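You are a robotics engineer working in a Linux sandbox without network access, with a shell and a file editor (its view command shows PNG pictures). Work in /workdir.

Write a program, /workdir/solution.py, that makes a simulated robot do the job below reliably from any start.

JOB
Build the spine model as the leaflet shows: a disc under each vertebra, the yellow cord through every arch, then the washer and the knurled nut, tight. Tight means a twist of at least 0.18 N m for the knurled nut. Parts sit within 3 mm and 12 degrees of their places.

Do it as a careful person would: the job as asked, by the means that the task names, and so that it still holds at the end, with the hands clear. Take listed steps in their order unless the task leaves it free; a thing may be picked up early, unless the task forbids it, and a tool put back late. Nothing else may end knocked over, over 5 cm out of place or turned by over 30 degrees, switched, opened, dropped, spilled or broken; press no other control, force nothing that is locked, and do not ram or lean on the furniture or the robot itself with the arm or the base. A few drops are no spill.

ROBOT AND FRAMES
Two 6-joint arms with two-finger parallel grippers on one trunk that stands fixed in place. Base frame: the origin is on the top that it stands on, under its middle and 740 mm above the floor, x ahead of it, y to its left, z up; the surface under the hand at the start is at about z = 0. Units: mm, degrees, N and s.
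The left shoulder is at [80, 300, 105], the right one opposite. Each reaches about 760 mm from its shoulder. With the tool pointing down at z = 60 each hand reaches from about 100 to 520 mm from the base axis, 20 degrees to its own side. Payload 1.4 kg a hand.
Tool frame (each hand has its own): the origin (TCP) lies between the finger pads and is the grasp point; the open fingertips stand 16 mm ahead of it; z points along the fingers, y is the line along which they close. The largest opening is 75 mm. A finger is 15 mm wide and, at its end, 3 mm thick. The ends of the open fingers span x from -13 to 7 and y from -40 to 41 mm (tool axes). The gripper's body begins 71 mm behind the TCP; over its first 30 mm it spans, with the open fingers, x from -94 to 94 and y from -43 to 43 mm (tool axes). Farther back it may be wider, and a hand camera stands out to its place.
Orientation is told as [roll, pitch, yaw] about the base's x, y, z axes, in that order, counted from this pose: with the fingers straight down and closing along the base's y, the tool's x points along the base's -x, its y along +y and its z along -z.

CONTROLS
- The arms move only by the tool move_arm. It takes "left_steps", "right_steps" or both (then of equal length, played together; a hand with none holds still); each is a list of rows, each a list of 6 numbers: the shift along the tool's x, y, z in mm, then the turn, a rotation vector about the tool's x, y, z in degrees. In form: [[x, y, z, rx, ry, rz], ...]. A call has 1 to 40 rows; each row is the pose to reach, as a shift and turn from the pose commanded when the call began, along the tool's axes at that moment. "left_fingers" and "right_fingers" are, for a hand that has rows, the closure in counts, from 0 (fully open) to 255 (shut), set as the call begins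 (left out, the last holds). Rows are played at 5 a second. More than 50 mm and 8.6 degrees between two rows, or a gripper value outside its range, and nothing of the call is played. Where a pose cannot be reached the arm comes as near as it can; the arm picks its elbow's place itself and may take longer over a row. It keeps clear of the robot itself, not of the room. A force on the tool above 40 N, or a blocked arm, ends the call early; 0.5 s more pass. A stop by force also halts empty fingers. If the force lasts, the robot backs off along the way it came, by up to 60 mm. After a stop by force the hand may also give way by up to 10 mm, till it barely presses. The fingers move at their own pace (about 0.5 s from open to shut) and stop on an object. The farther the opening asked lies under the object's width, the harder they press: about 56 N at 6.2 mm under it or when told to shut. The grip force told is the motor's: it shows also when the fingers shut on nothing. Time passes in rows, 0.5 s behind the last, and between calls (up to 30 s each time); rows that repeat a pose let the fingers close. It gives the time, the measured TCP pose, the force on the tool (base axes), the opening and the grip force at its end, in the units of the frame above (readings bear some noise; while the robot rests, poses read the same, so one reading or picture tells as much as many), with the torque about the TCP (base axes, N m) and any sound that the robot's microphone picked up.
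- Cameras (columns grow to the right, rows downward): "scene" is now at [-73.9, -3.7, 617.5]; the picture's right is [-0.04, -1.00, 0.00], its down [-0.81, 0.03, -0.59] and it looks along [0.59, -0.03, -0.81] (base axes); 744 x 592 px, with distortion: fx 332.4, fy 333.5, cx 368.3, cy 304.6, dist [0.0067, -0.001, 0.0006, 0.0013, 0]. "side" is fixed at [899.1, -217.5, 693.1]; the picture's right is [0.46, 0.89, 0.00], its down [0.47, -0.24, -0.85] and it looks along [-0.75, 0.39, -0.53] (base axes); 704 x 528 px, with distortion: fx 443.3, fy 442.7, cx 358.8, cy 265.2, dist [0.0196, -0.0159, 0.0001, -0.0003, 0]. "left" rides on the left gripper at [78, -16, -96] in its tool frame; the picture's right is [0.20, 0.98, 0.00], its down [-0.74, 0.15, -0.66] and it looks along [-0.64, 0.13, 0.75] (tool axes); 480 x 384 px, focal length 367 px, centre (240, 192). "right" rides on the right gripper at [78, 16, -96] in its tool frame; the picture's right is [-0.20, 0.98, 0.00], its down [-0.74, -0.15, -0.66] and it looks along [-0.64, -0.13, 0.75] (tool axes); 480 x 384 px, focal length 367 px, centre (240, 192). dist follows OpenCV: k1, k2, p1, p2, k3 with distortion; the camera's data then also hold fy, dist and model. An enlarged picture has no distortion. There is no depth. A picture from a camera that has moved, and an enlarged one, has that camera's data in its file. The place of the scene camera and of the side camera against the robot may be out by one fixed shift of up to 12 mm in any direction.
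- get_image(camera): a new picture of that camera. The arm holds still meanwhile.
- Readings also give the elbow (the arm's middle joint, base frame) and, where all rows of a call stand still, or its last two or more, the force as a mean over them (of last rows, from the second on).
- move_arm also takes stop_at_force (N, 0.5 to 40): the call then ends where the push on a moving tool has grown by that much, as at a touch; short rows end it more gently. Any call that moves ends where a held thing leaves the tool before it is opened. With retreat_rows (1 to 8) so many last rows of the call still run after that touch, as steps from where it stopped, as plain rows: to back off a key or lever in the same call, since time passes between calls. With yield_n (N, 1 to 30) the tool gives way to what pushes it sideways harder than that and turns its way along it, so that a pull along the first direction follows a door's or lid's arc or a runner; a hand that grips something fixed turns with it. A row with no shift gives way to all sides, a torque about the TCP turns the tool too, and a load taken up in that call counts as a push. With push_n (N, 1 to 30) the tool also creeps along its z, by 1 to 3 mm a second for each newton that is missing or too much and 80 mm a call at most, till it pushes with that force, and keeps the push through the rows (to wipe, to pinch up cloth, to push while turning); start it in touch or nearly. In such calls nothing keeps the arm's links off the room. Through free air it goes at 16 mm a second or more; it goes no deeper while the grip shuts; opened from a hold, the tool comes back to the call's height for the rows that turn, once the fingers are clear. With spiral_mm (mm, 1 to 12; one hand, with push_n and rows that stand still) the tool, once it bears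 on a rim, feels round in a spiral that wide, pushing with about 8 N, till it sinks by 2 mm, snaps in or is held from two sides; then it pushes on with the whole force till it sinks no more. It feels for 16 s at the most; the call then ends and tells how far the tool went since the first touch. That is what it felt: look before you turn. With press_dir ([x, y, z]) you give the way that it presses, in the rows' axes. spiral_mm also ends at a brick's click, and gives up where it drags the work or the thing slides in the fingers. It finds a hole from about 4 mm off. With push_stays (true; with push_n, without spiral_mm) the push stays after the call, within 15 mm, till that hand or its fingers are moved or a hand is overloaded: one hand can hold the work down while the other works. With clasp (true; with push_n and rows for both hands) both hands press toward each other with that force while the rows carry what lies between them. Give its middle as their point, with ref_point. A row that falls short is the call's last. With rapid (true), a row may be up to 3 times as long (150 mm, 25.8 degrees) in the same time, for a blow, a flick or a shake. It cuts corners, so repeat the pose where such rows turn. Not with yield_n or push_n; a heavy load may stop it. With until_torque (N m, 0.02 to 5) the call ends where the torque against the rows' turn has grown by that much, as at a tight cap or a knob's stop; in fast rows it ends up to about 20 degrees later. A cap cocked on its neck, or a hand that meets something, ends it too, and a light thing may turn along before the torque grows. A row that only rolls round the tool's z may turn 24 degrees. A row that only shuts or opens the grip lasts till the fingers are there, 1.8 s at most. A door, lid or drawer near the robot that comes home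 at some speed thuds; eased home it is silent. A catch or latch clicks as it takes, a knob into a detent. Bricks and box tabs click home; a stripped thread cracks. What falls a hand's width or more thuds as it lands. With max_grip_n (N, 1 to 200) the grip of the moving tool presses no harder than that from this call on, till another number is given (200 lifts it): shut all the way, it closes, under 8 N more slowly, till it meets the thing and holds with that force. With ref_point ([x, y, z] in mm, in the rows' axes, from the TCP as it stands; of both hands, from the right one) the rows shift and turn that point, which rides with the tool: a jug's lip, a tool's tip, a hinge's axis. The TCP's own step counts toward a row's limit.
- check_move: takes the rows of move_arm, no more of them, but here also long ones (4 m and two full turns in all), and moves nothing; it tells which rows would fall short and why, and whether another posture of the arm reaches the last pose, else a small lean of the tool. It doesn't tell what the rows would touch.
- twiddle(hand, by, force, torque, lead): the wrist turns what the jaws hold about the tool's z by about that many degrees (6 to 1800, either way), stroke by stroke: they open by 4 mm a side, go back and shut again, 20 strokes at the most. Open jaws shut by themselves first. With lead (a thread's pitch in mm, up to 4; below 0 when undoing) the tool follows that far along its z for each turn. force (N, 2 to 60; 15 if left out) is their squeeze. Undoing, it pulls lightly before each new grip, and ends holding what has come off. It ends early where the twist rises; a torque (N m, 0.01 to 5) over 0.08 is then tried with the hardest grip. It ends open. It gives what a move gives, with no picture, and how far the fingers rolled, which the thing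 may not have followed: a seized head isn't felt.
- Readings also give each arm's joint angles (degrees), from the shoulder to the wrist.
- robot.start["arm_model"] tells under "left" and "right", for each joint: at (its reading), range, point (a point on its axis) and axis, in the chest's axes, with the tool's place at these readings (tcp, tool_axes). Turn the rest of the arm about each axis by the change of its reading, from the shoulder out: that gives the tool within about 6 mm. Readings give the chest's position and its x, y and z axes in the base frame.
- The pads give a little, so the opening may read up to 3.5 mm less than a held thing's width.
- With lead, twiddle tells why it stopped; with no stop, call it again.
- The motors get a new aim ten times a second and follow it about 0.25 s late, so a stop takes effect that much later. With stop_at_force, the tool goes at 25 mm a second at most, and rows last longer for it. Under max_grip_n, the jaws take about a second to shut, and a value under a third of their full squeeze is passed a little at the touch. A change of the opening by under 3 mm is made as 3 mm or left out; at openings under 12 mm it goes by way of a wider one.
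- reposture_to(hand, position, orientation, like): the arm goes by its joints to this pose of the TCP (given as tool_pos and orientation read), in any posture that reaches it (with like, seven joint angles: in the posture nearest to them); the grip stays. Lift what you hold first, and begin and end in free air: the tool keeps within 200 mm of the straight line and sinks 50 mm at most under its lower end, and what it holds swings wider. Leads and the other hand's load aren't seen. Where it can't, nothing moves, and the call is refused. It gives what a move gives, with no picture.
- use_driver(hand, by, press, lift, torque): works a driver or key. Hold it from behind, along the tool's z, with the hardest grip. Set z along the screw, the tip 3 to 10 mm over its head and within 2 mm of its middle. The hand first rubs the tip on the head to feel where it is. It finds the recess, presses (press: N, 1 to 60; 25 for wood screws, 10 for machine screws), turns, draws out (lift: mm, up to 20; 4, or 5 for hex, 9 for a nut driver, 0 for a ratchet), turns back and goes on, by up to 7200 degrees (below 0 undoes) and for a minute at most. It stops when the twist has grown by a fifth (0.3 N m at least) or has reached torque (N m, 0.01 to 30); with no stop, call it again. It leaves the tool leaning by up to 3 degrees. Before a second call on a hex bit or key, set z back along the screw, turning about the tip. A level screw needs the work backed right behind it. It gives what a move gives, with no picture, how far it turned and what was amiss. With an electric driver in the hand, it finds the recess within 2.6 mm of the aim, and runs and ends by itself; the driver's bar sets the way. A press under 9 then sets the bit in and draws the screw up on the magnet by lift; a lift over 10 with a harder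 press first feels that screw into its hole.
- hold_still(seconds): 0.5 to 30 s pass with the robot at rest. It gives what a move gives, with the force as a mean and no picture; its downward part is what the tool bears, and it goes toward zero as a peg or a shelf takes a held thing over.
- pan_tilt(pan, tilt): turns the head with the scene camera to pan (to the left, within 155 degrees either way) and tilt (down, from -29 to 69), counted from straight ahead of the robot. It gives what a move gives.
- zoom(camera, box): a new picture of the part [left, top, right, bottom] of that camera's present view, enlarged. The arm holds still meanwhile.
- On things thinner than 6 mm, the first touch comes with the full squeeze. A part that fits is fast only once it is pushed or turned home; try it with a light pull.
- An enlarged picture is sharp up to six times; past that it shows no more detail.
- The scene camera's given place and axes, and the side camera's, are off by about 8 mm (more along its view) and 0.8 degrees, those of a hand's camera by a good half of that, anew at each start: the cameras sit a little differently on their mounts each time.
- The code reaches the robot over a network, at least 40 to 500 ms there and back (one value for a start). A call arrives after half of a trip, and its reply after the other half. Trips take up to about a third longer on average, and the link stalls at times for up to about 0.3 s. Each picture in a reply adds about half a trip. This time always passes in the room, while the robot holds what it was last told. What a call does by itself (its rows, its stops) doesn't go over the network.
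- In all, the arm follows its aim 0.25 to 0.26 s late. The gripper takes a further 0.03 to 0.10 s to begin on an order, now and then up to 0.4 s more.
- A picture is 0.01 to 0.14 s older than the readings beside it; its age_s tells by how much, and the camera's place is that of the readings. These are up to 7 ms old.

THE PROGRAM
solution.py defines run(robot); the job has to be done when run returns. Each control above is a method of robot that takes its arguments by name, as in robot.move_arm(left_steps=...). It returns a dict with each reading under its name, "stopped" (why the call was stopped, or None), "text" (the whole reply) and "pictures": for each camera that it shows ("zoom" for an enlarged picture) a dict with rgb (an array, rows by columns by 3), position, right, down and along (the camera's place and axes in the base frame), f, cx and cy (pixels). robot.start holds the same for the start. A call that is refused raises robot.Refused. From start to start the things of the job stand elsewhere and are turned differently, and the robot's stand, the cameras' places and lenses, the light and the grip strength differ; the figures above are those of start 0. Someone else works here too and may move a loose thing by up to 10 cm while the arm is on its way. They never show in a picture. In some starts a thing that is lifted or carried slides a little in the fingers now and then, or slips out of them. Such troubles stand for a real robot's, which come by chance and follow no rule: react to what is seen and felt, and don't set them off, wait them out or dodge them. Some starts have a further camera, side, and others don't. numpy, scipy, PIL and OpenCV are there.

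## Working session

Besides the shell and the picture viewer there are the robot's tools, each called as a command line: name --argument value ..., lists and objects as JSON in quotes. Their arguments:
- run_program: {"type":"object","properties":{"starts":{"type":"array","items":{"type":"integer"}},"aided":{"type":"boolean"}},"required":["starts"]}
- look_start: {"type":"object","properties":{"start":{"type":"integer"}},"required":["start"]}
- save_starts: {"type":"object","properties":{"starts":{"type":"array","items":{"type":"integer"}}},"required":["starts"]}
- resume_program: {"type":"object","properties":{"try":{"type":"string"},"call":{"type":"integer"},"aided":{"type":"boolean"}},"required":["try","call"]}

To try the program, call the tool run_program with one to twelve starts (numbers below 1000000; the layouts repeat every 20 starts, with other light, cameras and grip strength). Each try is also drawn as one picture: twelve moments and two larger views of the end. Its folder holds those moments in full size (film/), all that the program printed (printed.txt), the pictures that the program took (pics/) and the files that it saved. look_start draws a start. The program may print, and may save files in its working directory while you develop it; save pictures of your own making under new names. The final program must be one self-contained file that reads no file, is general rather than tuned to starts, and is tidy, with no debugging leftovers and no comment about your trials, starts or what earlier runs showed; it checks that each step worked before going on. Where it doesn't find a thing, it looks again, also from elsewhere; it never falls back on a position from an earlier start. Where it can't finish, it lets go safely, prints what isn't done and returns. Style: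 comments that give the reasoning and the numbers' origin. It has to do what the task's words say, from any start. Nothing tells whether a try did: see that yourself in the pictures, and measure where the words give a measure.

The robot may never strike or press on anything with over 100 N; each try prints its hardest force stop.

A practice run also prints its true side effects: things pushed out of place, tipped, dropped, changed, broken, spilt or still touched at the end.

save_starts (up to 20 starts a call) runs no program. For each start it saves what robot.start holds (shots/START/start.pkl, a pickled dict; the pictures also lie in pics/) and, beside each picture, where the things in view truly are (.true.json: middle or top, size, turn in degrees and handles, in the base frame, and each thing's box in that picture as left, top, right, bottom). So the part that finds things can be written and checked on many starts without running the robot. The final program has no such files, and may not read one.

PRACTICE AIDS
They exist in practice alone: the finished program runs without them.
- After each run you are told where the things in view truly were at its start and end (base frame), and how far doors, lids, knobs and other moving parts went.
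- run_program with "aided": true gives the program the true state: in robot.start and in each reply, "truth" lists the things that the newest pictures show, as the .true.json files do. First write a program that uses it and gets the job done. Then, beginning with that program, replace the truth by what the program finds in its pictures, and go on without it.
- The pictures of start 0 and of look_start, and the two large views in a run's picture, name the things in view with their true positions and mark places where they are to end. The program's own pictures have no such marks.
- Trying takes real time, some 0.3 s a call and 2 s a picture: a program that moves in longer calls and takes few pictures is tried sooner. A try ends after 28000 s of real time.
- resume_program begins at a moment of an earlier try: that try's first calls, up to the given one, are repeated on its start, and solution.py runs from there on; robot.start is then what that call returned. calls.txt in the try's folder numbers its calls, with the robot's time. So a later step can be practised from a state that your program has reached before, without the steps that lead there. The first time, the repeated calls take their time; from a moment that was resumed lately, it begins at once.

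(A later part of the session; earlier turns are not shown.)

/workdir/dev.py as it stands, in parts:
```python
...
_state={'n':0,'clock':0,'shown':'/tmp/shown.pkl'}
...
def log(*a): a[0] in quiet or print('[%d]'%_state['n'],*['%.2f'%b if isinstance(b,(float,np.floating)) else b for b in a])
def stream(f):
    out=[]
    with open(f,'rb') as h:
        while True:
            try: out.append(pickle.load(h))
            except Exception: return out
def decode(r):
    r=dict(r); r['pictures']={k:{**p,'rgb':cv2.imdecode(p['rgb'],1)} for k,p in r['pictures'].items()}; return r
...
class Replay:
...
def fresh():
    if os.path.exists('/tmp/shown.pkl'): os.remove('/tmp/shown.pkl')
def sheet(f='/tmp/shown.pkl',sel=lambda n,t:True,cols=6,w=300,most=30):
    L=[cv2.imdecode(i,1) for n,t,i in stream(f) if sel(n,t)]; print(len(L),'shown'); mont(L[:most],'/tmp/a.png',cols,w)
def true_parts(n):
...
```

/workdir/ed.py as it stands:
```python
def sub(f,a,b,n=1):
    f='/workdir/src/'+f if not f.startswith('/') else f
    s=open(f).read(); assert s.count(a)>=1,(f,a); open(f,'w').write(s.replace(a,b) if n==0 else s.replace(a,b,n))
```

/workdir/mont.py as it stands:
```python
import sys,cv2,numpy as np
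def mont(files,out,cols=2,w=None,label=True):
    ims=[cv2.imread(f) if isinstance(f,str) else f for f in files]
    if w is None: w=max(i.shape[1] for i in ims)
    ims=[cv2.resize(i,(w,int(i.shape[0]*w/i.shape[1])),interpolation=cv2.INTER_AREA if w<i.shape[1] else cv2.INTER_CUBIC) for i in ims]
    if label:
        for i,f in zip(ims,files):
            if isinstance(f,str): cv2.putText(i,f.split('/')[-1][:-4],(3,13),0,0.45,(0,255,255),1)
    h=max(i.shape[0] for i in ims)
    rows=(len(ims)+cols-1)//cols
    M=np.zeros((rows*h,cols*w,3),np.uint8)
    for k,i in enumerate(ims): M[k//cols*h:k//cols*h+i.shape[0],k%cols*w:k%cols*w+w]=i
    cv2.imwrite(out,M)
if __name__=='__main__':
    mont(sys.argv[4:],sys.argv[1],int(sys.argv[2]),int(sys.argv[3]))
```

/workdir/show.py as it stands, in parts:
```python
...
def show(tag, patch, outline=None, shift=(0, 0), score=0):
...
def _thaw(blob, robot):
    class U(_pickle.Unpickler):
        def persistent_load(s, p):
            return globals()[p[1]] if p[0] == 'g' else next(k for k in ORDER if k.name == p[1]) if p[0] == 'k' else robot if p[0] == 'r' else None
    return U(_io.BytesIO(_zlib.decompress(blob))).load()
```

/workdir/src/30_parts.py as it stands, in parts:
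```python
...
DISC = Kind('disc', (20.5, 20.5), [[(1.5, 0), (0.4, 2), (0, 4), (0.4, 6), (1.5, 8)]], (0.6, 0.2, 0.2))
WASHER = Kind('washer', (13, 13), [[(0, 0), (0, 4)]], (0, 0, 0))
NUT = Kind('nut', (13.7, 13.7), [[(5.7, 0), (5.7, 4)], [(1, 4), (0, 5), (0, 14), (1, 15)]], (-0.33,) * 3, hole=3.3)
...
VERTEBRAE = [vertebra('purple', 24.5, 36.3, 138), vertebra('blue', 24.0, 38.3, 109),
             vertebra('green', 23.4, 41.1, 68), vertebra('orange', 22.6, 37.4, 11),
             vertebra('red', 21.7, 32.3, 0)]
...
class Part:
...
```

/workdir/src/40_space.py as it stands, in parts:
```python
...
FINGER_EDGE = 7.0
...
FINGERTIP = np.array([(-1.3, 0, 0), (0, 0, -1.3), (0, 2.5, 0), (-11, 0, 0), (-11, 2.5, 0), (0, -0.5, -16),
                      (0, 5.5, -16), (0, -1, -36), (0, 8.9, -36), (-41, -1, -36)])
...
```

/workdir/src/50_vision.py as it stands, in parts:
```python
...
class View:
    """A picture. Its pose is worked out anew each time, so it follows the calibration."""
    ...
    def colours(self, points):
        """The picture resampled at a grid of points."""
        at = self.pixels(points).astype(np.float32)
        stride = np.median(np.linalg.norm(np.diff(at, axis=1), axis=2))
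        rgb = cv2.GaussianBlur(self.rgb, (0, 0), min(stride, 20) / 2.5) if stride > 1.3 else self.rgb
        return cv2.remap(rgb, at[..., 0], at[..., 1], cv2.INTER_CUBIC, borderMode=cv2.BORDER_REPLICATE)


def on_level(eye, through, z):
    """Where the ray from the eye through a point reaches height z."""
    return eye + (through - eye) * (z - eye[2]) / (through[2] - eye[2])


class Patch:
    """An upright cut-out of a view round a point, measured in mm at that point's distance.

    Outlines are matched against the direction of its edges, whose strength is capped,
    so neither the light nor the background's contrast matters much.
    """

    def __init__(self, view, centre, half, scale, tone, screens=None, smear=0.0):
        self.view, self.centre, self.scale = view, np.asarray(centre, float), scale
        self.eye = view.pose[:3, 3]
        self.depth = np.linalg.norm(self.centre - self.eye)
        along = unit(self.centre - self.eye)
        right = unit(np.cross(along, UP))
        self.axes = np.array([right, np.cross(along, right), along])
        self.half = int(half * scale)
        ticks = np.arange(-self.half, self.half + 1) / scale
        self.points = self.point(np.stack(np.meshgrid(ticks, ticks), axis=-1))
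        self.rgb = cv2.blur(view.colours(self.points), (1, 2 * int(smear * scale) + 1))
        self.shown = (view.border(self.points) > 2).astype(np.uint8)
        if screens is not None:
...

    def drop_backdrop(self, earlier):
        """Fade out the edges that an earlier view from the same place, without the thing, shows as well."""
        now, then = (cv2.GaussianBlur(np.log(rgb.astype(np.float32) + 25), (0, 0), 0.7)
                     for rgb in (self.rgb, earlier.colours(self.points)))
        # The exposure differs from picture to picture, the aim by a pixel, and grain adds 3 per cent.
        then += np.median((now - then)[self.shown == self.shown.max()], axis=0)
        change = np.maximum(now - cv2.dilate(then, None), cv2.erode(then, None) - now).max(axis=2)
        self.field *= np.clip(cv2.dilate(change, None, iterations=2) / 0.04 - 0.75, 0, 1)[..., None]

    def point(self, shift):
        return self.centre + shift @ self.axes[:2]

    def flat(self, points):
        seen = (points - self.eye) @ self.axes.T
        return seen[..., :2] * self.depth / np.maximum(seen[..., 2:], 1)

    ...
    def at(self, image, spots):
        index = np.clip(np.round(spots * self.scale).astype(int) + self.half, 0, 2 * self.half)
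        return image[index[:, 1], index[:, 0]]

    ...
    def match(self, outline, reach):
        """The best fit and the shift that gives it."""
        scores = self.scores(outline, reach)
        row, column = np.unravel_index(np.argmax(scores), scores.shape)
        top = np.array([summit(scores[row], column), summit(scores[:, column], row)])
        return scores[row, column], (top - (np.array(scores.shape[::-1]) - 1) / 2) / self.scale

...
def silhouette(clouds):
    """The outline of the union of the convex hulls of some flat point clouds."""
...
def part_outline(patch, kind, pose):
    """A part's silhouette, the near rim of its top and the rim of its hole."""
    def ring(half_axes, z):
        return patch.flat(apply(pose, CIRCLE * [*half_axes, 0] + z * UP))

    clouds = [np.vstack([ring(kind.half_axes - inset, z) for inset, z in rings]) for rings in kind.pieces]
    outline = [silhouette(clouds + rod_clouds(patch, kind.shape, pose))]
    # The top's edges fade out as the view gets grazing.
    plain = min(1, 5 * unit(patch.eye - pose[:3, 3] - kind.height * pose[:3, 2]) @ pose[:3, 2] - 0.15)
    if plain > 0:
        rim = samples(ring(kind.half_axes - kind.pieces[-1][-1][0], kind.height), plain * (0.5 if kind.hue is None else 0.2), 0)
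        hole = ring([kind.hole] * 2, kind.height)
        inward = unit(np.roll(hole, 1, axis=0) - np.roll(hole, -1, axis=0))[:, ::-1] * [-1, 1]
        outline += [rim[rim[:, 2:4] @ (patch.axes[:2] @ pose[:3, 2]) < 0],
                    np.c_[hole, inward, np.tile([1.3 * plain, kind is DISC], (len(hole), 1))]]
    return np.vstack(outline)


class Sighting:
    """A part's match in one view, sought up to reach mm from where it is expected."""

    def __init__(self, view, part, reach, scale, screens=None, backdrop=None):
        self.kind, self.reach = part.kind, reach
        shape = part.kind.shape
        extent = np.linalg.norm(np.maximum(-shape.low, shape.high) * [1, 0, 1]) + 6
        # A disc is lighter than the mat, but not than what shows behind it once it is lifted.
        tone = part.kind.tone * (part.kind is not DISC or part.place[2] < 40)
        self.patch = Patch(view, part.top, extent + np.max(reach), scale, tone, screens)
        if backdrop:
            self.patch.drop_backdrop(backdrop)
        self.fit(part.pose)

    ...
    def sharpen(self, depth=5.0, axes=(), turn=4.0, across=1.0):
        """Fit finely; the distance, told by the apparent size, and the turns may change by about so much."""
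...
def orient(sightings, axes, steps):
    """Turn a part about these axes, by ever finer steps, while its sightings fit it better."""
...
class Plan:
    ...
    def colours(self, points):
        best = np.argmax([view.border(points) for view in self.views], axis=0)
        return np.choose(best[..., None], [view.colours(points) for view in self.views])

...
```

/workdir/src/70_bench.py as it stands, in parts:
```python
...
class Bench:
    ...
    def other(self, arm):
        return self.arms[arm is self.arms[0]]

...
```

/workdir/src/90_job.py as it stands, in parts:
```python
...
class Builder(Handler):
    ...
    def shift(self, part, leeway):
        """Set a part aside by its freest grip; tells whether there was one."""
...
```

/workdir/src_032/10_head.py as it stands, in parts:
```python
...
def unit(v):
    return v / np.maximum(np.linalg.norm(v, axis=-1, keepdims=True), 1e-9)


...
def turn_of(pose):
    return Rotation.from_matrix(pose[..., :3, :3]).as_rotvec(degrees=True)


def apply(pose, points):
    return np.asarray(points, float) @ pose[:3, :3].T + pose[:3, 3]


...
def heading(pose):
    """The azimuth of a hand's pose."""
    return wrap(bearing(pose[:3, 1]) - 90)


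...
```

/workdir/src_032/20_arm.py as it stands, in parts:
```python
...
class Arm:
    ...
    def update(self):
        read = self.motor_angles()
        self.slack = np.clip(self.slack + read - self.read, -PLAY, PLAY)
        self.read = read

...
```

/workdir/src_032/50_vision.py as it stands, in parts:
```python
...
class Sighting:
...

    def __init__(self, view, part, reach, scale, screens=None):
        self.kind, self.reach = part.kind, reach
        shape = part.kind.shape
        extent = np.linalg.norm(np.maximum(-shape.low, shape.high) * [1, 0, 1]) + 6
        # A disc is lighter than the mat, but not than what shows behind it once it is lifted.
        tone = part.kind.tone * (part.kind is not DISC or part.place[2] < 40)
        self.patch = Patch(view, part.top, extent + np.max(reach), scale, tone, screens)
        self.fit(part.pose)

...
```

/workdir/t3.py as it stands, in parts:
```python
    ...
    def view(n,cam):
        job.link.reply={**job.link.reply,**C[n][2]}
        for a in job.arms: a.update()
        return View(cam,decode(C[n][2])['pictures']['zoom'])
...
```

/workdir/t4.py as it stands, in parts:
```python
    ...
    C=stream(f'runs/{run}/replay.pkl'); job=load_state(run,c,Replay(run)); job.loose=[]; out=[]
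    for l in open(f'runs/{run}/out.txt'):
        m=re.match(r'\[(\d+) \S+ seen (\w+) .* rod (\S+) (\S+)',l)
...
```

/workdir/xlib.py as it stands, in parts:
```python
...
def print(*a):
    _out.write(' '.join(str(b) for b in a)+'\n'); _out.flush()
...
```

```bash
cd /workdir; cat > ds.py <<'E'
"""line-up episodes of a run, replayed without the program's decisions: yields (call, job, arm, backdrop, view)"""
from dev import *
import re
def episodes(run,kinds=None):
    R=Replay(run); C=R.calls; first=C[0][1].get('first',0)
    idx=[0]+[i for i in range(1,len(C)) if 'refused' not in C[i][2]]
    for call,blob in dict(stream(f'/workdir/runs/{run}/states.pkl')).items():
        if call-first+1>=len(idx): continue
        i=idx[call-first+1]
        job=_thaw(blob,R); arm=next((a for a in job.arms if a.load),None)
        if arm is None or C[i][0]!='zoom' or C[i][1]['camera']!=job.other(arm).name: continue
        if kinds and arm.load[0].kind not in kinds: continue
        yield call,job,arm,steps(job,arm,C,i,call)
def steps(job,arm,C,i,n):
    moves=0
    while i<len(C):
        name,kw,r=C[i]; i+=1
        if 'refused' in r: continue
        n+=1; _state['n']=n; r=decode(r); job.link.reply={**job.link.reply,**r}
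        if name=='zoom':
            if kw['camera']=='scene': return
            moves=0; cam=next(c for c in job.eyes.values() if c.name==kw['camera'])
            yield n,View(cam,r['pictures']['zoom'])
        else:
            moves+=1; arm.update()
            if moves>1 or job.other(arm).name+'_steps' in kw: return
from dev import _thaw,_state
RUNS=[f'033_start{n}' for n in (1,22,24,25,27,29,30,33,34,36)]
E
cat > t6.py <<'E'
from ds import *
ims=[]
for run in RUNS:
    c=0
    for call,job,arm,S in episodes(run,[WASHER] if run!='033_start1' else [DISC]):
        if run=='033_start1' and call not in range(60,100) and call not in range(640,660): continue
        c+=1
        if c>(3 if run=='033_start1' else 1): break
        V=[(n,v,arm.pose@arm.load[1]) for n,v in S if v.camera.arm is not arm]
        n,v,pose=V[min(2,len(V)-1)]
        p=Patch(v,pose[:3,3],30,4,NUT.tone)
        now,then=(cv2.GaussianBlur(np.log(rgb.astype(np.float32)+25),(0,0),1) for rgb in (p.rgb,V[0][1].colours(p.points)))
        d=now-then; d-=np.median(d.reshape(-1,3),axis=0)
        a=np.ascontiguousarray(p.rgb[:,:,::-1]); cv2.putText(a,f'{run[9:]} {n}',(2,12),0,.45,(255,0,255),1)
        ims+=[a,np.clip(128+d[:,:,::-1]*500,0,255).astype(np.uint8)]
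mont(ims,'/tmp/a.png',6,250)
E
time python3 t6.py
```

```text
real	0m1.852s
user	0m1.507s
sys	0m0.303s
```

View /tmp/a.png

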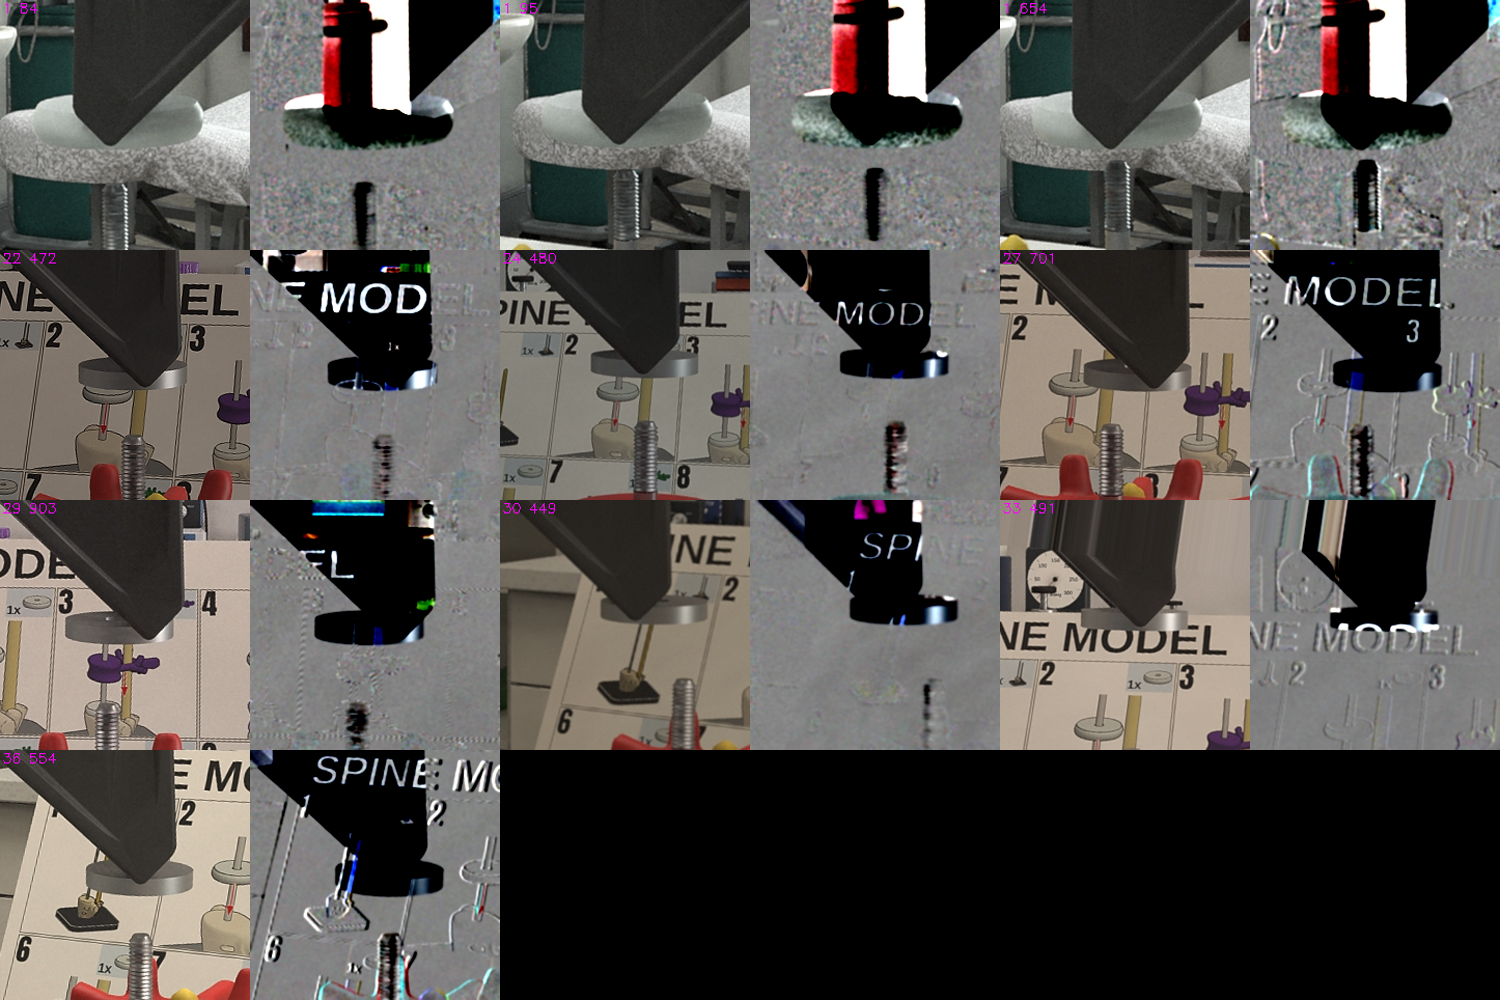

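```bash
cd /workdir; cat > t7.py <<'E'
from ds import *
out=[]
for run in RUNS:
    sh=[];nz=[]
    for call,job,arm,S in episodes(run):
        V=[(n,v) for n,v in S if v.camera.arm is not arm]
        b=V[0][1]
        for n,v in V[1:3]:
            k=v.f/b.f
            then=cv2.warpAffine(b.rgb,np.c_[k*np.eye(2),v.middle-k*b.middle],v.rgb.shape[1::-1],flags=cv2.INTER_CUBIC,borderMode=cv2.BORDER_REPLICATE)
            A,B=(cv2.GaussianBlur(np.log(x.astype(np.float32)+25),(0,0),1) for x in (v.rgb,then))
            d=A-B; d-=np.median(d,axis=(0,1))
            gx,gy=(cv2.Scharr(A,-1,k,1-k)/32 for k in (1,0))
            m=cv2.blur(np.abs(d).max(axis=2),(15,15))<0.06
            s=np.linalg.lstsq(np.c_[gx[m].ravel(),gy[m].ravel()],d[m].ravel(),rcond=None)[0]
            sh.append(np.abs(s).max()); nz.append(np.percentile(np.abs(d).max(axis=2),[25,50]))
    print(run,len(sh),'shift px',np.percentile(sh,[50,90,100]),'noise',np.mean(nz,axis=0)*100,np.max(nz,axis=0)*100,v.rgb.shape,v.f)
E
time python3 t7.py
```

```text
033_start1 52 shift px [0.01 0.04 1.08] noise [0.92 1.71] [1.91 4.34] (384, 480, 3) 1122.0
033_start22 30 shift px [0.02 0.15 0.4 ] noise [0.93 1.79] [2.02 5.96] (384, 480, 3) 942.0
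033_start24 26 shift px [0.03 0.71 0.9 ] noise [0.74 1.5 ] [1.18 2.94] (384, 480, 3) 1214.8
033_start25 24 shift px [0.01 0.06 0.08] noise [0.85 1.53] [1.14 2.22] (384, 480, 3) 677.5
033_start27 42 shift px [0.04 0.46 0.68] noise [0.96 1.81] [1.66 3.95] (384, 480, 3) 1155.1
033_start29 56 shift px [0.01 0.1  0.26] noise [0.94 1.71] [1.66 3.17] (384, 480, 3) 995.2
033_start30 32 shift px [0.01 0.02 0.09] noise [0.74 1.31] [1.33 2.21] (384, 480, 3) 1155.1
033_start33 36 shift px [0.03 0.92 1.38] noise [0.97 2.15] [2.56 6.97] (384, 480, 3) 1225.4
033_start34 22 shift px [0.01 0.01 0.07] noise [0.7 1.3] [1.07 2.07] (384, 480, 3) 677.5
033_start36 35 shift px [0.01 0.1  0.36] noise [1.01 1.86] [1.91 4.04] (384, 480, 3) 1214.8
real	0m17.312s
user	0m17.605s
sys	0m0.359s
```

```bash
cd /workdir; cp -r src src_033; python3 - <<'E'
from ed import sub
sub('50_vision.py','''        return cv2.remap(rgb, at[..., 0], at[..., 1], cv2.INTER_CUBIC, borderMode=cv2.BORDER_REPLICATE)

''','''        return cv2.remap(rgb, at[..., 0], at[..., 1], cv2.INTER_CUBIC, borderMode=cv2.BORDER_REPLICATE)


class Stencil(View):
    """A view in which only that is light which an earlier one from the same place does not show."""

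    def __init__(self, view, earlier):
        vars(self).update(vars(view))
        now, before = (cv2.GaussianBlur(np.float32(each.rgb), (0, 0), 1.0) + 1 for each in (view, earlier))
        zoom = view.f / earlier.f

        def laid_over(creep):
            warp = np.c_[zoom * np.eye(2), view.middle - zoom * earlier.middle + creep]
            return cv2.warpAffine(before, warp, now.shape[1::-1], borderMode=cv2.BORDER_REPLICATE)

        # A resting arm may creep by a pixel or two, and the exposure differs from picture to picture.
        creep = cv2.phaseCorrelate(np.log(laid_over(0)[..., 1]), np.log(now[..., 1]))[0]
        then = laid_over(np.multiply(creep, np.hypot(*creep) < 5))
        ratios = (now / then).reshape(-1, 3)
        counts, edges = np.histogram(ratios[:, 1], 50, (0.7, 1.4))
        then *= np.median(ratios[np.abs(ratios[:, 1] - edges[np.argmax(counts)]) < 0.05], axis=0)
        # Grain makes a difference of up to 4 per cent, and more along sharp edges.
        change = np.abs(now - then) - 0.15 * (cv2.dilate(then, None) - cv2.erode(then, None))
        light = np.interp((change / (np.minimum(now, then) + 25)).max(axis=2), [0.04, 0.14], [100, 200])
        self.rgb = np.uint8(np.dstack([light] * 3))

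''')
E
cat > t8.py <<'E'
from ds import *
import sys
ims=[]
for run in RUNS:
    E=list(episodes(run))
    for call,job,arm,S in E[int(sys.argv[1])::len(E)//3][:3]:
        V=[(n,v) for n,v in S if v.camera.arm is not arm]
        n,v=V[min(2,len(V)-1)]
        a=Stencil(v,V[0][1]).rgb; cv2.putText(a,f'{run[9:]} {n}',(2,22),0,.8,(255,0,255),2)
        ims+=[a]
mont(ims,'/tmp/a.png',6,260)
E
time python3 t8.py 2
```

```text
real	0m2.537s
user	0m2.490s
sys	0m0.176s
```

View /tmp/a.png

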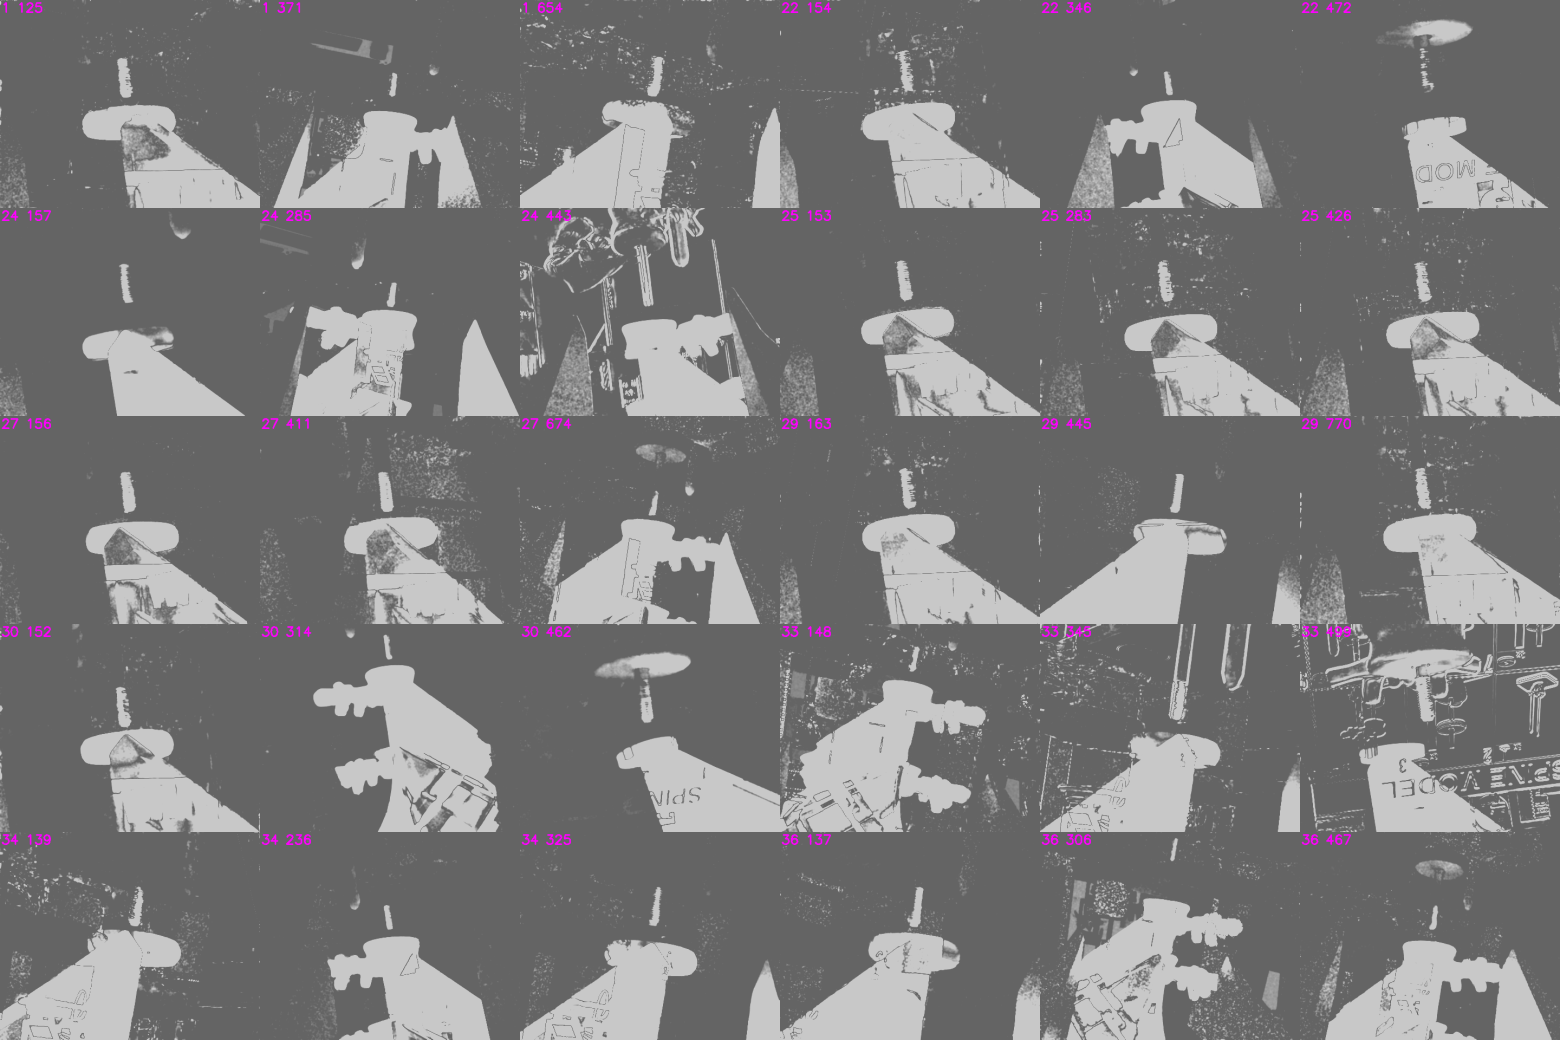

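```bash
cd /workdir; python3 - <<'E'
from ed import sub
import re
sub('50_vision.py','''        creep = cv2.phaseCorrelate(np.log(laid_over(0)[..., 1]), np.log(now[..., 1]))[0]
''','''        window = cv2.createHanningWindow(now.shape[1::-1], cv2.CV_32F)
        creep = cv2.phaseCorrelate(np.log(laid_over(0)[..., 1]), np.log(now[..., 1]), window)[0]
''')
s=open('src/50_vision.py').read()
a=s.index('    def drop_backdrop'); b=s.index('    def point(self, shift)')
open('src/50_vision.py','w').write(s[:a]+s[b:])
sub('50_vision.py','def __init__(self, view, part, reach, scale, screens=None, backdrop=None):','def __init__(self, view, part, reach, scale, screens=None):')
sub('50_vision.py','''        self.patch = Patch(view, part.top, extent + np.max(reach), scale, tone, screens)
        if backdrop:
            self.patch.drop_backdrop(backdrop)
''','''        if isinstance(view, Stencil):
            tone = -NUT.tone
        self.patch = Patch(view, part.top, extent + np.max(reach), scale, tone, screens)
''')
sub('50_vision.py','    if plain > 0:\n','    if plain > 0 and not isinstance(patch.view, Stencil):\n')
E
cat > t9.py <<'E'
from ds import *
import sys
fresh(); res=[]
for run in RUNS[int(sys.argv[1])::2]:
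    for call,job,arm,S in episodes(run):
        back=None; kind=arm.load[0].kind; L=[]
        for n,v in S:
            if v.camera.arm is arm: continue
            if back is None: back=v; continue
            if len(L)>3: break
            st=Stencil(v,back); part=Part(kind,arm.pose@arm.load[1])
            r=Sighting(st,part,(16,.75*kind.height+5),2.0)
            axes=np.eye(3)[:0 if kind is NUT else 2+(kind in VERTEBRAE)]
            if len(axes): orient([r],[unit(r.patch.axes[2]*[1,1,0]),*axes[2:]],(5,2))
            f=Sighting(st,r.part,1,4.0).sharpen(1,axes,3)
            show(run[9:],f)
            d=f.part.place-part.place; jaws=arm.pose[:3,1]
            L.append([d@r.patch.axes[0]*arm.side,d[2],turn_of(f.part.pose@np.linalg.inv(part.pose))@jaws,r.score,n])
        if L:
            L=np.array(L); print(run[9:],call,kind.name[:3],arm.name[0],'ahead',L[:,0].round(1),'up',L[:,1].round(1),'tip',L[:,2].round(0),'score',L[:,3],flush=True)
E
(python3 t9.py 0 > /tmp/a0.txt & sed 's/fresh();/import dev; dev._state["shown"]="\/tmp\/shown1.pkl";/' t9.py > /tmp/t9b.py; rm -f /tmp/shown1.pkl; PYTHONPATH=. python3 /tmp/t9b.py 1 > /tmp/a1.txt; wait); cat > t10.py <<'E'
import re,numpy as np
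import collections
S=collections.defaultdict(list)
for l in open('/tmp/a0.txt').readlines()+open('/tmp/a1.txt').readlines():
    A=[np.array(x.split(),float) for x in re.findall(r'\[([^\]]*)\]',l)]; w=l.split()
    bad=np.ptp(A[0])>1.8 or np.ptp(A[1])>2.5 or np.ptp(A[2])>4 or A[3].min()<.35
    S[(w[2] if w[2] in('dis','was','nut') else 'ver')].append([np.ptp(A[0]),np.ptp(A[1]),np.ptp(A[2]),A[3].min()])
    if bad or w[2]=='was': print('*' if bad else ' ',l,end='')
for k,v in S.items(): print(k,len(v),np.median(v,axis=0))
E
python3 t10.py
```

```text
* 1 273 dis r ahead [ 0.7 -0.1  0.1  0.1] up [-1.3 -1.2 -0.6 -1.1] tip [-1. -1. -4.  1.] score [0.59 0.58 0.53 0.62]
* 1 309 pur r ahead [-2.2 -2.7 -1.8 -1. ] up [-2.9 -6.  -5.7 -5.6] tip [2. 4. 4. 2.] score [0.46 0.43 0.4  0.4 ]
* 1 366 blu r ahead [-5.6 -4.6 -4.5 -3.8] up [-1.8 -2.9 -2.1 -1.4] tip [4. 3. 2. 2.] score [0.36 0.34 0.33 0.3 ]
* 1 390 blu r ahead [-3.  -1.7 -1.9 -1.8] up [-2.2 -2.6 -1.2 -2.6] tip [1. 1. 0. 1.] score [0.37 0.38 0.39 0.34]
* 24 75 dis r ahead [1.2 1.7 1.5 2.6] up [-0.8 -1.6 -1.2 -4. ] tip [0. 1. 1. 1.] score [0.5  0.55 0.54 0.56]
  24 475 was l ahead [4.2 4.6 4.5] up [1.3 0.9 0.9] tip [1. 1. 0.] score [0.69 0.67 0.66]
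* 27 450 gre r ahead [-1.   0.1  1.3  1.3] up [0.3 0.  0.1 0.7] tip [2. 3. 1. 0.] score [0.44 0.44 0.41 0.44]
* 27 604 ora l ahead [-1.1 -2.1 -0.6 -0.7] up [-2.3 -3.6 -1.5 -1. ] tip [2. 3. 1. 0.] score [0.4  0.41 0.34 0.35]
  27 696 was l ahead [2.4 2.9 3.2 3.1] up [-2.1 -1.7 -1.5 -1.4] tip [2. 1. 1. 1.] score [0.65 0.65 0.65 0.57]
  27 724 was l ahead [5.7 6.  5.5 5.8] up [-2.1 -2.6 -2.4 -2.5] tip [-2. -2. -3. -3.] score [0.64 0.66 0.64 0.56]
  30 444 was l ahead [6.3 6.9 6.5 6.1] up [1.9 1.8 1.9 2.6] tip [1. 1. 1. 1.] score [0.65 0.65 0.65 0.66]
  30 457 was l ahead [-3.7 -4.9 -5.  -4.6] up [-0.5  0.4  1.4  0.3] tip [-12. -11. -10. -11.] score [0.57 0.63 0.63 0.63]
  30 496 was l ahead [2.6] up [2.7] tip [2.] score [0.71]
  30 502 was l ahead [3.2] up [2.4] tip [2.] score [0.76]
  30 548 was l ahead [3.3 3.1] up [1.7 1.8] tip [1. 1.] score [0.65 0.71]
  30 578 was l ahead [6.6 6.9 6.5 6. ] up [2.  1.9 2.  3. ] tip [1. 1. 1. 1.] score [0.64 0.66 0.65 0.66]
dis 46 [0.6  0.6  1.   0.58]
ver 30 [0.85 1.05 2.   0.4 ]
was 9 [0.5  0.5  0.   0.65]
nut 3 [0.3  0.5  0.   0.59]Traceback (most recent call last):
  File "/tmp/t9b.py", line 1, in <module>
    from ds import *
  File "/workdir/ds.py", line 2, in <module>
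    from dev import *
  File "/workdir/dev.py", line 4, in <module>
    for _f in sorted(glob.glob('/workdir/src/*.py')): exec(compile(open(_f).read(),_f,'exec'),globals())
                                                      ~~~~^^^^^^^^^^^^^^^^^^^^^^^^^^^^^^^^^^^^^^^^^^^^^^
  File "/workdir/src/10_head.py", line 8, in <module>
    import cv2
ModuleNotFoundError: No module named 'cv2'
```

```bash
cd /workdir; cat > t11.py <<'E'
from ds import *
import sys,re
for run in RUNS[int(sys.argv[1])::2]:
    G=[(int(m[1]),m[2]) for l in open(f'runs/{run}/out.txt') if (m:=re.match(r'\[(\d+) \d+s\] gripped (.*)',l))]
    K=[(int(m[1]),m[2]) for l in open(f'runs/{run}/out.txt') if (m:=re.match(r'\[(\d+) \d+s\] look .*? (\[.*\])',l))]
    for call,job,arm,S in episodes(run):
        g=[x for x in G if x[0]<call][-1]; k=[x for x in K if x[0]<call][-1]
        if call-g[0]>8: continue
        back=None; kind=arm.load[0].kind; L=[]
        for n,v in S:
            if v.camera.arm is arm: continue
            if back is None: back=v; continue
            L.append((v,arm.pose))
            if len(L)>1: break
        if not L: continue
        v,pose=L[-1]
        st=Stencil(v,back); part=Part(kind,pose@arm.load[1])
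        r=Sighting(st,part,(16,.75*kind.height+5),2.0)
        p=Patch(st,apply(pose,[7,0,16]),60,2.0,-NUT.tone)
        o=silhouette([p.flat(apply(pose,FINGERTIP*[1,s,1]+[FINGER_EDGE,s*arm.width/2,16])) for s in (-1,1)])
        o=o[(o[:,1]<-8)&(o[:,3]>-.3)]
        sc,sh=p.match(o,14)
        print(run[9:],call,kind.name[:3],arm.name[0],'az %4.0f'%heading(pose),'finger %.2f %5.1f %5.1f'%(sc,sh[0]*arm.side,-sh[1]),' part in hand %5.1f %5.1f'%((r.shift[0]-sh[0])*arm.side,sh[1]-r.shift[1]),' w',g[1][:5],g[1][g[1].index('['):],k[1],flush=True)
E
(python3 t11.py 0 > /tmp/a0.txt & python3 t11.py 1 > /tmp/a1.txt; wait); cat /tmp/a0.txt /tmp/a1.txt | grep -E '^(27|29|30|33) ' | cut -c1-150; cat /tmp/a0.txt /tmp/a1.txt | grep -vE '^(27|29|30|33) ' | grep was
```

```text
27 80 dis l az  -38 finger 0.51   3.6  -2.3  part in hand  -2.7   0.2  w 37.90 [ 1.42 -2.34  0.39] [247.74 128.12  11.41] [ 0.07 -2.01  1.37]
27 110 pur r az   22 finger 0.34 -10.1  10.5  part in hand  13.2 -11.5  w 46.50 [ 0.88  1.23 -0.1 ] [ 405.67 -198.85    8.47] [ 2.66 -0.21 -1.54]
27 151 dis l az  -37 finger 0.50   2.0  -2.7  part in hand  -1.2   0.7  w 38.90 [1.33 0.26 0.55] [345.69 237.55  11.09] [-1.42 -1.29  0.93]
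27 229 dis r az   32 finger 0.52   3.6  -2.6  part in hand  -0.9   2.6  w 39.60 [-0.02  0.35  0.36] [ 242.65 -258.43   10.51] [-0.04  2.48  0.59]
27 307 dis l az  -37 finger 0.44 -10.7   7.0  part in hand  13.3  -9.6  w 39.60 [-0.58  0.29 -0.39] [473.48 280.32   7.92] [-6.17 -5.09  7.79]
27 374 blu l az   -7 finger 0.38 -10.2   2.8  part in hand  10.6  -7.4  w 46.60 [0.49 0.22 0.66] [381.77 134.31  11.21] [ 0.79 -0.5   1.22]
27 406 dis l az  -37 finger 0.43 -12.3  10.7  part in hand  13.6 -14.6  w 39.80 [-0.29  0.7  -0.67] [346.79 196.55  11.72] [-0.57  1.47  1.73]
27 450 gre r az    7 finger 0.29   2.3  14.0  part in hand  -1.2 -15.0  w 46.00 [0.88 2.   0.04] [ 221.3  -142.61   10.95] [0.41 0.78 0.95]
27 488 dis r az   33 finger 0.57   3.1  -3.8  part in hand   4.0   2.4  w 37.00 [-0.14 -0.04 -0.22] [ 331.94 -167.57    9.94] [-1.87 -0.69 -0.05]
27 532 ora l az  -18 finger 0.28   2.5  14.0  part in hand  -3.0 -17.1  w 43.00 [ 0.54 -0.33 -0.29] [247.23 202.48  11.58] [3.36 1.94 1.58]
27 604 ora l az  -18 finger 0.34 -13.4   8.2  part in hand  12.9 -11.5  w 43.00 [ 1.01 -1.6   0.33] [324.08 175.75  10.74] [ 3.09 -0.91  0.74]
27 637 dis r az   33 finger 0.54   3.6  -2.8  part in hand   0.1   2.6  w 37.00 [ 1.28 -0.86  0.01] [ 322.   -247.86    8.91] [-1.24  6.08  1.54]
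27 669 red r az   23 finger 0.37 -10.9   9.2  part in hand  13.1 -10.2  w 41.20 [-0.47  0.44  0.36] [ 350.99 -107.6     9.17] [ 1.54  1.29 -0.58]
27 696 was l az  -67 finger 0.60   4.5  -5.5  part in hand  -1.6   3.5  w 24.80 [ 2.26 -0.08  0.56] [466.6  208.56   9.41] [-0.69 -0.96  0.9 ]
27 760 nut l az  -67 finger 0.46   4.6  -5.3  part in hand  -2.7   3.9  w 27.10 [ 0.33 -1.1  -0.78] [453.35   6.03  10.86] [-1.04 -4.    2.45]
30 80 dis r az   23 finger 0.58   2.1  -6.5  part in hand  -1.2   3.4  w 39.10 [1.26 0.76 0.31] [ 234.22 -258.51   11.9 ] [0.9 4.6 1.9]
30 118 pur r az    4 finger 0.40 -11.2   3.4  part in hand   9.9  -7.0  w 47.60 [1.18 1.54 0.48] [ 385.07 -254.93    7.76] [ 2.53  1.26 -2.24]
30 147 dis l az  -47 finger 0.43   5.1   2.3  part in hand  -0.1  -0.5  w 39.60 [ 0.72  1.65 -1.3 ] [291.26 101.18  10.62] [ 0.03 -0.89  0.29]
30 177 blu l az  -31 finger 0.31   6.8  -4.2  part in hand  -0.4   4.8  w 45.50 [ 3.32 -2.29  1.91] [385.31  85.48   8.88] [ 0.23 -1.45 -0.8 ]
30 212 dis l az  -46 finger 0.50   5.2   2.1  part in hand   5.0  -1.0  w 37.00 [-0.86 -0.72 -1.47] [399.55 201.68   9.01] [ 1.22 -2.26 -1.09]
30 242 gre l az  -32 finger 0.34   5.6  13.7  part in hand   1.0 -12.7  w 44.50 [ 0.54  0.11 -1.53] [ 228.78 -166.71   11.51] [-2.8   0.37  1.51]
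30 268 dis l az  -47 finger 0.48   4.6   1.1  part in hand   2.9   0.1  w 37.00 [-0.95  0.07 -1.26] [493.12 182.49   8.01] [ 1.08 -1.85 -0.85]
30 309 ora l az  -17 finger 0.33   6.5  -1.9  part in hand  -0.3   1.8  w 43.40 [ 0.15 -0.84 -1.01] [275.34 212.62  10.6 ] [-0.61 -0.25  0.59]
30 343 dis r az   23 finger 0.53   2.4  -6.1  part in hand  -1.1   2.6  w 40.00 [ 1.28 -0.44  0.19] [ 307.93 -299.07   10.04] [-0.19  4.34  0.94]
30 399 red r az   13 finger 0.40 -14.0   7.8  part in hand  13.1 -11.0  w 41.40 [1.18 0.56 0.19] [ 344.55 -156.15    9.92] [1.95 1.9  0.08]
30 444 was l az  -67 finger 0.58   3.1   1.5  part in hand   4.0   0.1  w 23.00 [ 0.54 -0.41 -1.3 ] [572.22 181.8   -2.22] [ 2.51  0.33 -2.22]
30 496 was l az  -67 finger 0.30   7.5  -4.1  part in hand  -4.8   6.7  w 23.10 [-0.53 -0.43 -0.69] [345.65 133.55   9.49] [ 0.92 -1.68 -0.51]
30 548 was l az  -67 finger 0.54   3.1   1.5  part in hand  -0.0   0.2  w 22.90 [ 2.29  1.68 -0.88] [398.65  97.32   8.97] [ 1.3  -1.51 -1.03]
30 578 was l az  -67 finger 0.60   3.1   0.8  part in hand   4.0   0.9  w 23.00 [ 0.2  -0.49 -0.55] [405.34  91.19   8.76] [ 3.15 -6.88 -0.21]
29 91 dis l az  -33 finger 0.50   2.5  -6.2  part in hand   2.6   3.6  w 37.10 [-0.05 -1.25  0.35] [262.6  110.13  10.86] [ 0.53 -2.59  0.73]
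29 122 pur r az   23 finger 0.39  -9.4   6.6  part in hand  11.2  -8.8  w 47.20 [ 2.53 -0.37  0.44] [ 436.71 -183.01    9.81] [3.61 0.72 0.01]
29 158 dis l az  -33 finger 0.46   0.5  -4.7  part in hand  -1.8   2.0  w 37.10 [ 1.83 -1.46  0.68] [337.99 287.85   8.79] [ 1.88 -3.8  -1.12]
29 215 dis l az  -33 finger 0.50   2.5  -6.7  part in hand  -0.9   3.2  w 37.10 [ 1.61  1.18 -0.41] [320.93 185.19  10.38] [0.36 0.8  0.38]
29 281 dis l az  -33 finger 0.47   2.0  -6.5  part in hand  -0.5   3.4  w 38.90 [1.11 1.19 0.01] [314.67 229.67  10.32] [0.95 1.83 0.31]
29 307 blu l az  -18 finger 0.30  -0.4  14.0  part in hand  -0.7 -17.9  w 45.40 [ 0.35 -0.49  0.61] [356.28 145.72   9.76] [ 1.62 -2.14 -0.22]
29 337 dis r az   47 finger 0.57   4.0  -3.2  part in hand  -1.9   3.2  w 38.90 [ 2.26 -1.47  0.92] [ 338.38 -228.85   10.1 ] [ 1.82  0.56 -0.2 ]
29 408 gre r az   31 finger 0.36 -12.6  11.4  part in hand  14.8 -12.0  w 44.60 [-0.59 -1.44 -1.56] [ 266.   -129.81   11.79] [0.97 1.92 1.79]
29 440 dis r az   48 finger 0.58   4.4  -3.2  part in hand   5.1   1.6  w 37.10 [ 0.52  0.51 -0.39] [ 248.01 -185.31   12.08] [-3.48  2.05  2.08]
29 516 dis r az   47 finger 0.62   3.7  -2.4  part in hand   0.1   1.7  w 38.90 [1.61 0.35 0.05] [ 361.86 -160.22   10.53] [-2.42 -2.9   0.51]
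29 564 ora l az  -14 finger 0.37 -12.6   2.9  part in hand   9.7  -7.4  w 42.80 [-0.51  0.45  0.17] [251.21 253.21  11.08] [1.73 1.53 1.07]
29 625 ora l az  -13 finger 0.34 -14.0   4.6  part in hand  11.8  -7.5  w 42.80 [ 0.47 -2.41  0.36] [323.19 184.7    9.58] [ 2.67  0.17 -0.42]
29 703 ora l az  -13 finger 0.30 -14.0   4.0  part in hand  11.2  -8.1  w 43.20 [ 0.4  -0.63  0.52] [314.94 230.01   9.88] [ 1.49  0.7  -0.13]
29 750 dis l az  -33 finger 0.53   0.5  -5.2  part in hand   2.4   1.8  w 37.10 [-1.19 -0.78  0.04] [319.23 185.78  10.12] [-0.33  0.68  0.12]
29 817 dis l az  -33 finger 0.47   2.0  -4.6  part in hand  -0.6   1.1  w 38.90 [ 1.96  1.42 -0.17] [313.78 229.02  10.41] [-0.66  1.12  0.4 ]
29 865 red r az   28 finger 0.31   3.1   7.2  part in hand  -2.0  -8.8  w 41.40 [1.38 1.07 0.33] [374.72 -95.3    9.94] [ 2.93  2.94 -0.27]
29 898 was l az  -73 finger 0.64   2.5  -5.6  part in hand  -4.1   3.0  w 23.00 [ 3.48 -0.68  0.29] [446.61 106.66   9.19] [ 1.82 -2.56 -0.67]
29 983 was r az   48 finger 0.61   3.8  -2.6  part in hand   3.7   1.8  w 23.00 [ 0.1   0.53 -0.16] [437.28   7.24  11.23] [2.99 5.83 1.22]
29 1015 nut l az  -72 finger 0.49   3.4  -5.9  part in hand  -2.6   4.8  w 25.20 [1.7  2.4  0.55] [451.73  43.19   9.76] [-5.05 -5.9  -0.18]
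33 79 dis r az   32 finger 0.39   3.8  -4.1  part in hand   0.5   2.1  w 40.20 [1.47 0.78 0.22] [ 283.21 -214.94   10.45] [-0.89  1.16 -0.14]
33 114 pur r az   13 finger 0.33   2.1  10.1  part in hand  -1.1 -11.6  w 47.20 [0.49 1.31 0.66] [ 431.72 -187.16    6.64] [ 3.57  1.52 -2.93]
33 174 dis l az  -38 finger 0.57   2.6  -4.5  part in hand  -1.2   2.1  w 39.40 [-0.85 -0.33 -0.3 ] [257.81 116.42  12.98] [ 0.52 -5.78  2.75]
33 200 blu l az  -17 finger 0.40 -14.0   8.2  part in hand  14.2 -11.3  w 45.60 [ 0.1  -0.33 -0.18] [378.61 145.5    9.26] [ 2.36 -2.87 -0.86]
33 272 dis l az  -38 finger 0.52   3.6  -3.9  part in hand  -0.0   0.7  w 40.20 [ 1.49  0.18 -0.15] [347.28 292.77   9.1 ] [-0.02  0.78 -1.52]
33 308 gre r az   12 finger 0.34   2.4  14.0  part in hand  -1.7 -15.5  w 45.60 [0.15 0.07 0.16] [ 236.1  -115.62   11.51] [1.17 2.53 1.51]
33 340 dis r az   32 finger 0.44   2.4  -4.2  part in hand   0.5   1.8  w 38.60 [ 0.61 -0.78 -0.97] [ 357.92 -242.99    9.96] [-0.41  1.5  -0.61]
33 388 ora l az   -2 finger 0.36   0.6  -4.5  part in hand  -1.3   1.9  w 44.00 [-2.25 -0.23  0.06] [236.82 280.39  12.67] [-0.04 -2.71 -0.01]
33 431 dis l az  -38 finger 0.57   2.5  -4.6  part in hand  -0.8   0.6  w 37.00 [ 0.47  1.18 -0.92] [345.5  190.04  11.52] [2.21 0.8  1.52]
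33 459 red r az   22 finger 0.31 -11.4   6.9  part in hand  12.0  -9.5  w 41.30 [ 1.5   1.2  -0.19] [376.55 -95.86   8.67] [ 2.95  2.2  -1.1 ]
33 488 was l az  -68 finger 0.31   2.1  -3.0  part in hand   0.1   2.3  w 23.00 [ 1.32 -0.22  0.31] [466.36  99.04   7.17] [ 3.92 -4.14 -2.51]
33 545 was l az  -68 finger 0.38   2.5  -3.4  part in hand  -2.0   2.5  w 23.00 [0.94 0.08 0.09] [344.2  188.72  10.15] [ 0.67 -0.26  0.15]
33 602 was l az  -68 finger 0.58   2.5  -3.7  part in hand  -2.7   1.8  w 23.20 [ 0.73 -0.02 -0.02] [346.76 143.79  10.01] [ 1.02  0.15 -0.02]
33 631 nut r az   32 finger 0.43   2.6  -3.1  part in hand  -2.9   2.6  w 27.00 [1.74 2.51 1.4 ] [496.01 -42.14   7.13] [ 3.76  2.92 -0.95]
24 475 was l az  -72 finger 0.69   4.0  -0.9  part in hand   0.7   1.6  w 23.20 [ 0.97  0.93 -0.17] [479.06  82.25   7.44] [ 1.   -1.05 -2.39]
22 467 was l az  -65 finger 0.65   3.9  -5.2  part in hand  -2.0   3.6  w 24.80 [ 1.08 -0.71  0.55] [460.97 196.79   7.97] [ 1.58 -1.71 -1.68]
36 549 was l az  -62 finger 0.59   1.6  -4.0  part in hand   1.6   1.5  w 23.00 [ 2.27 -1.14  0.64] [508.66 203.4    6.88] [ 4.45 -5.5  -3.18]
```

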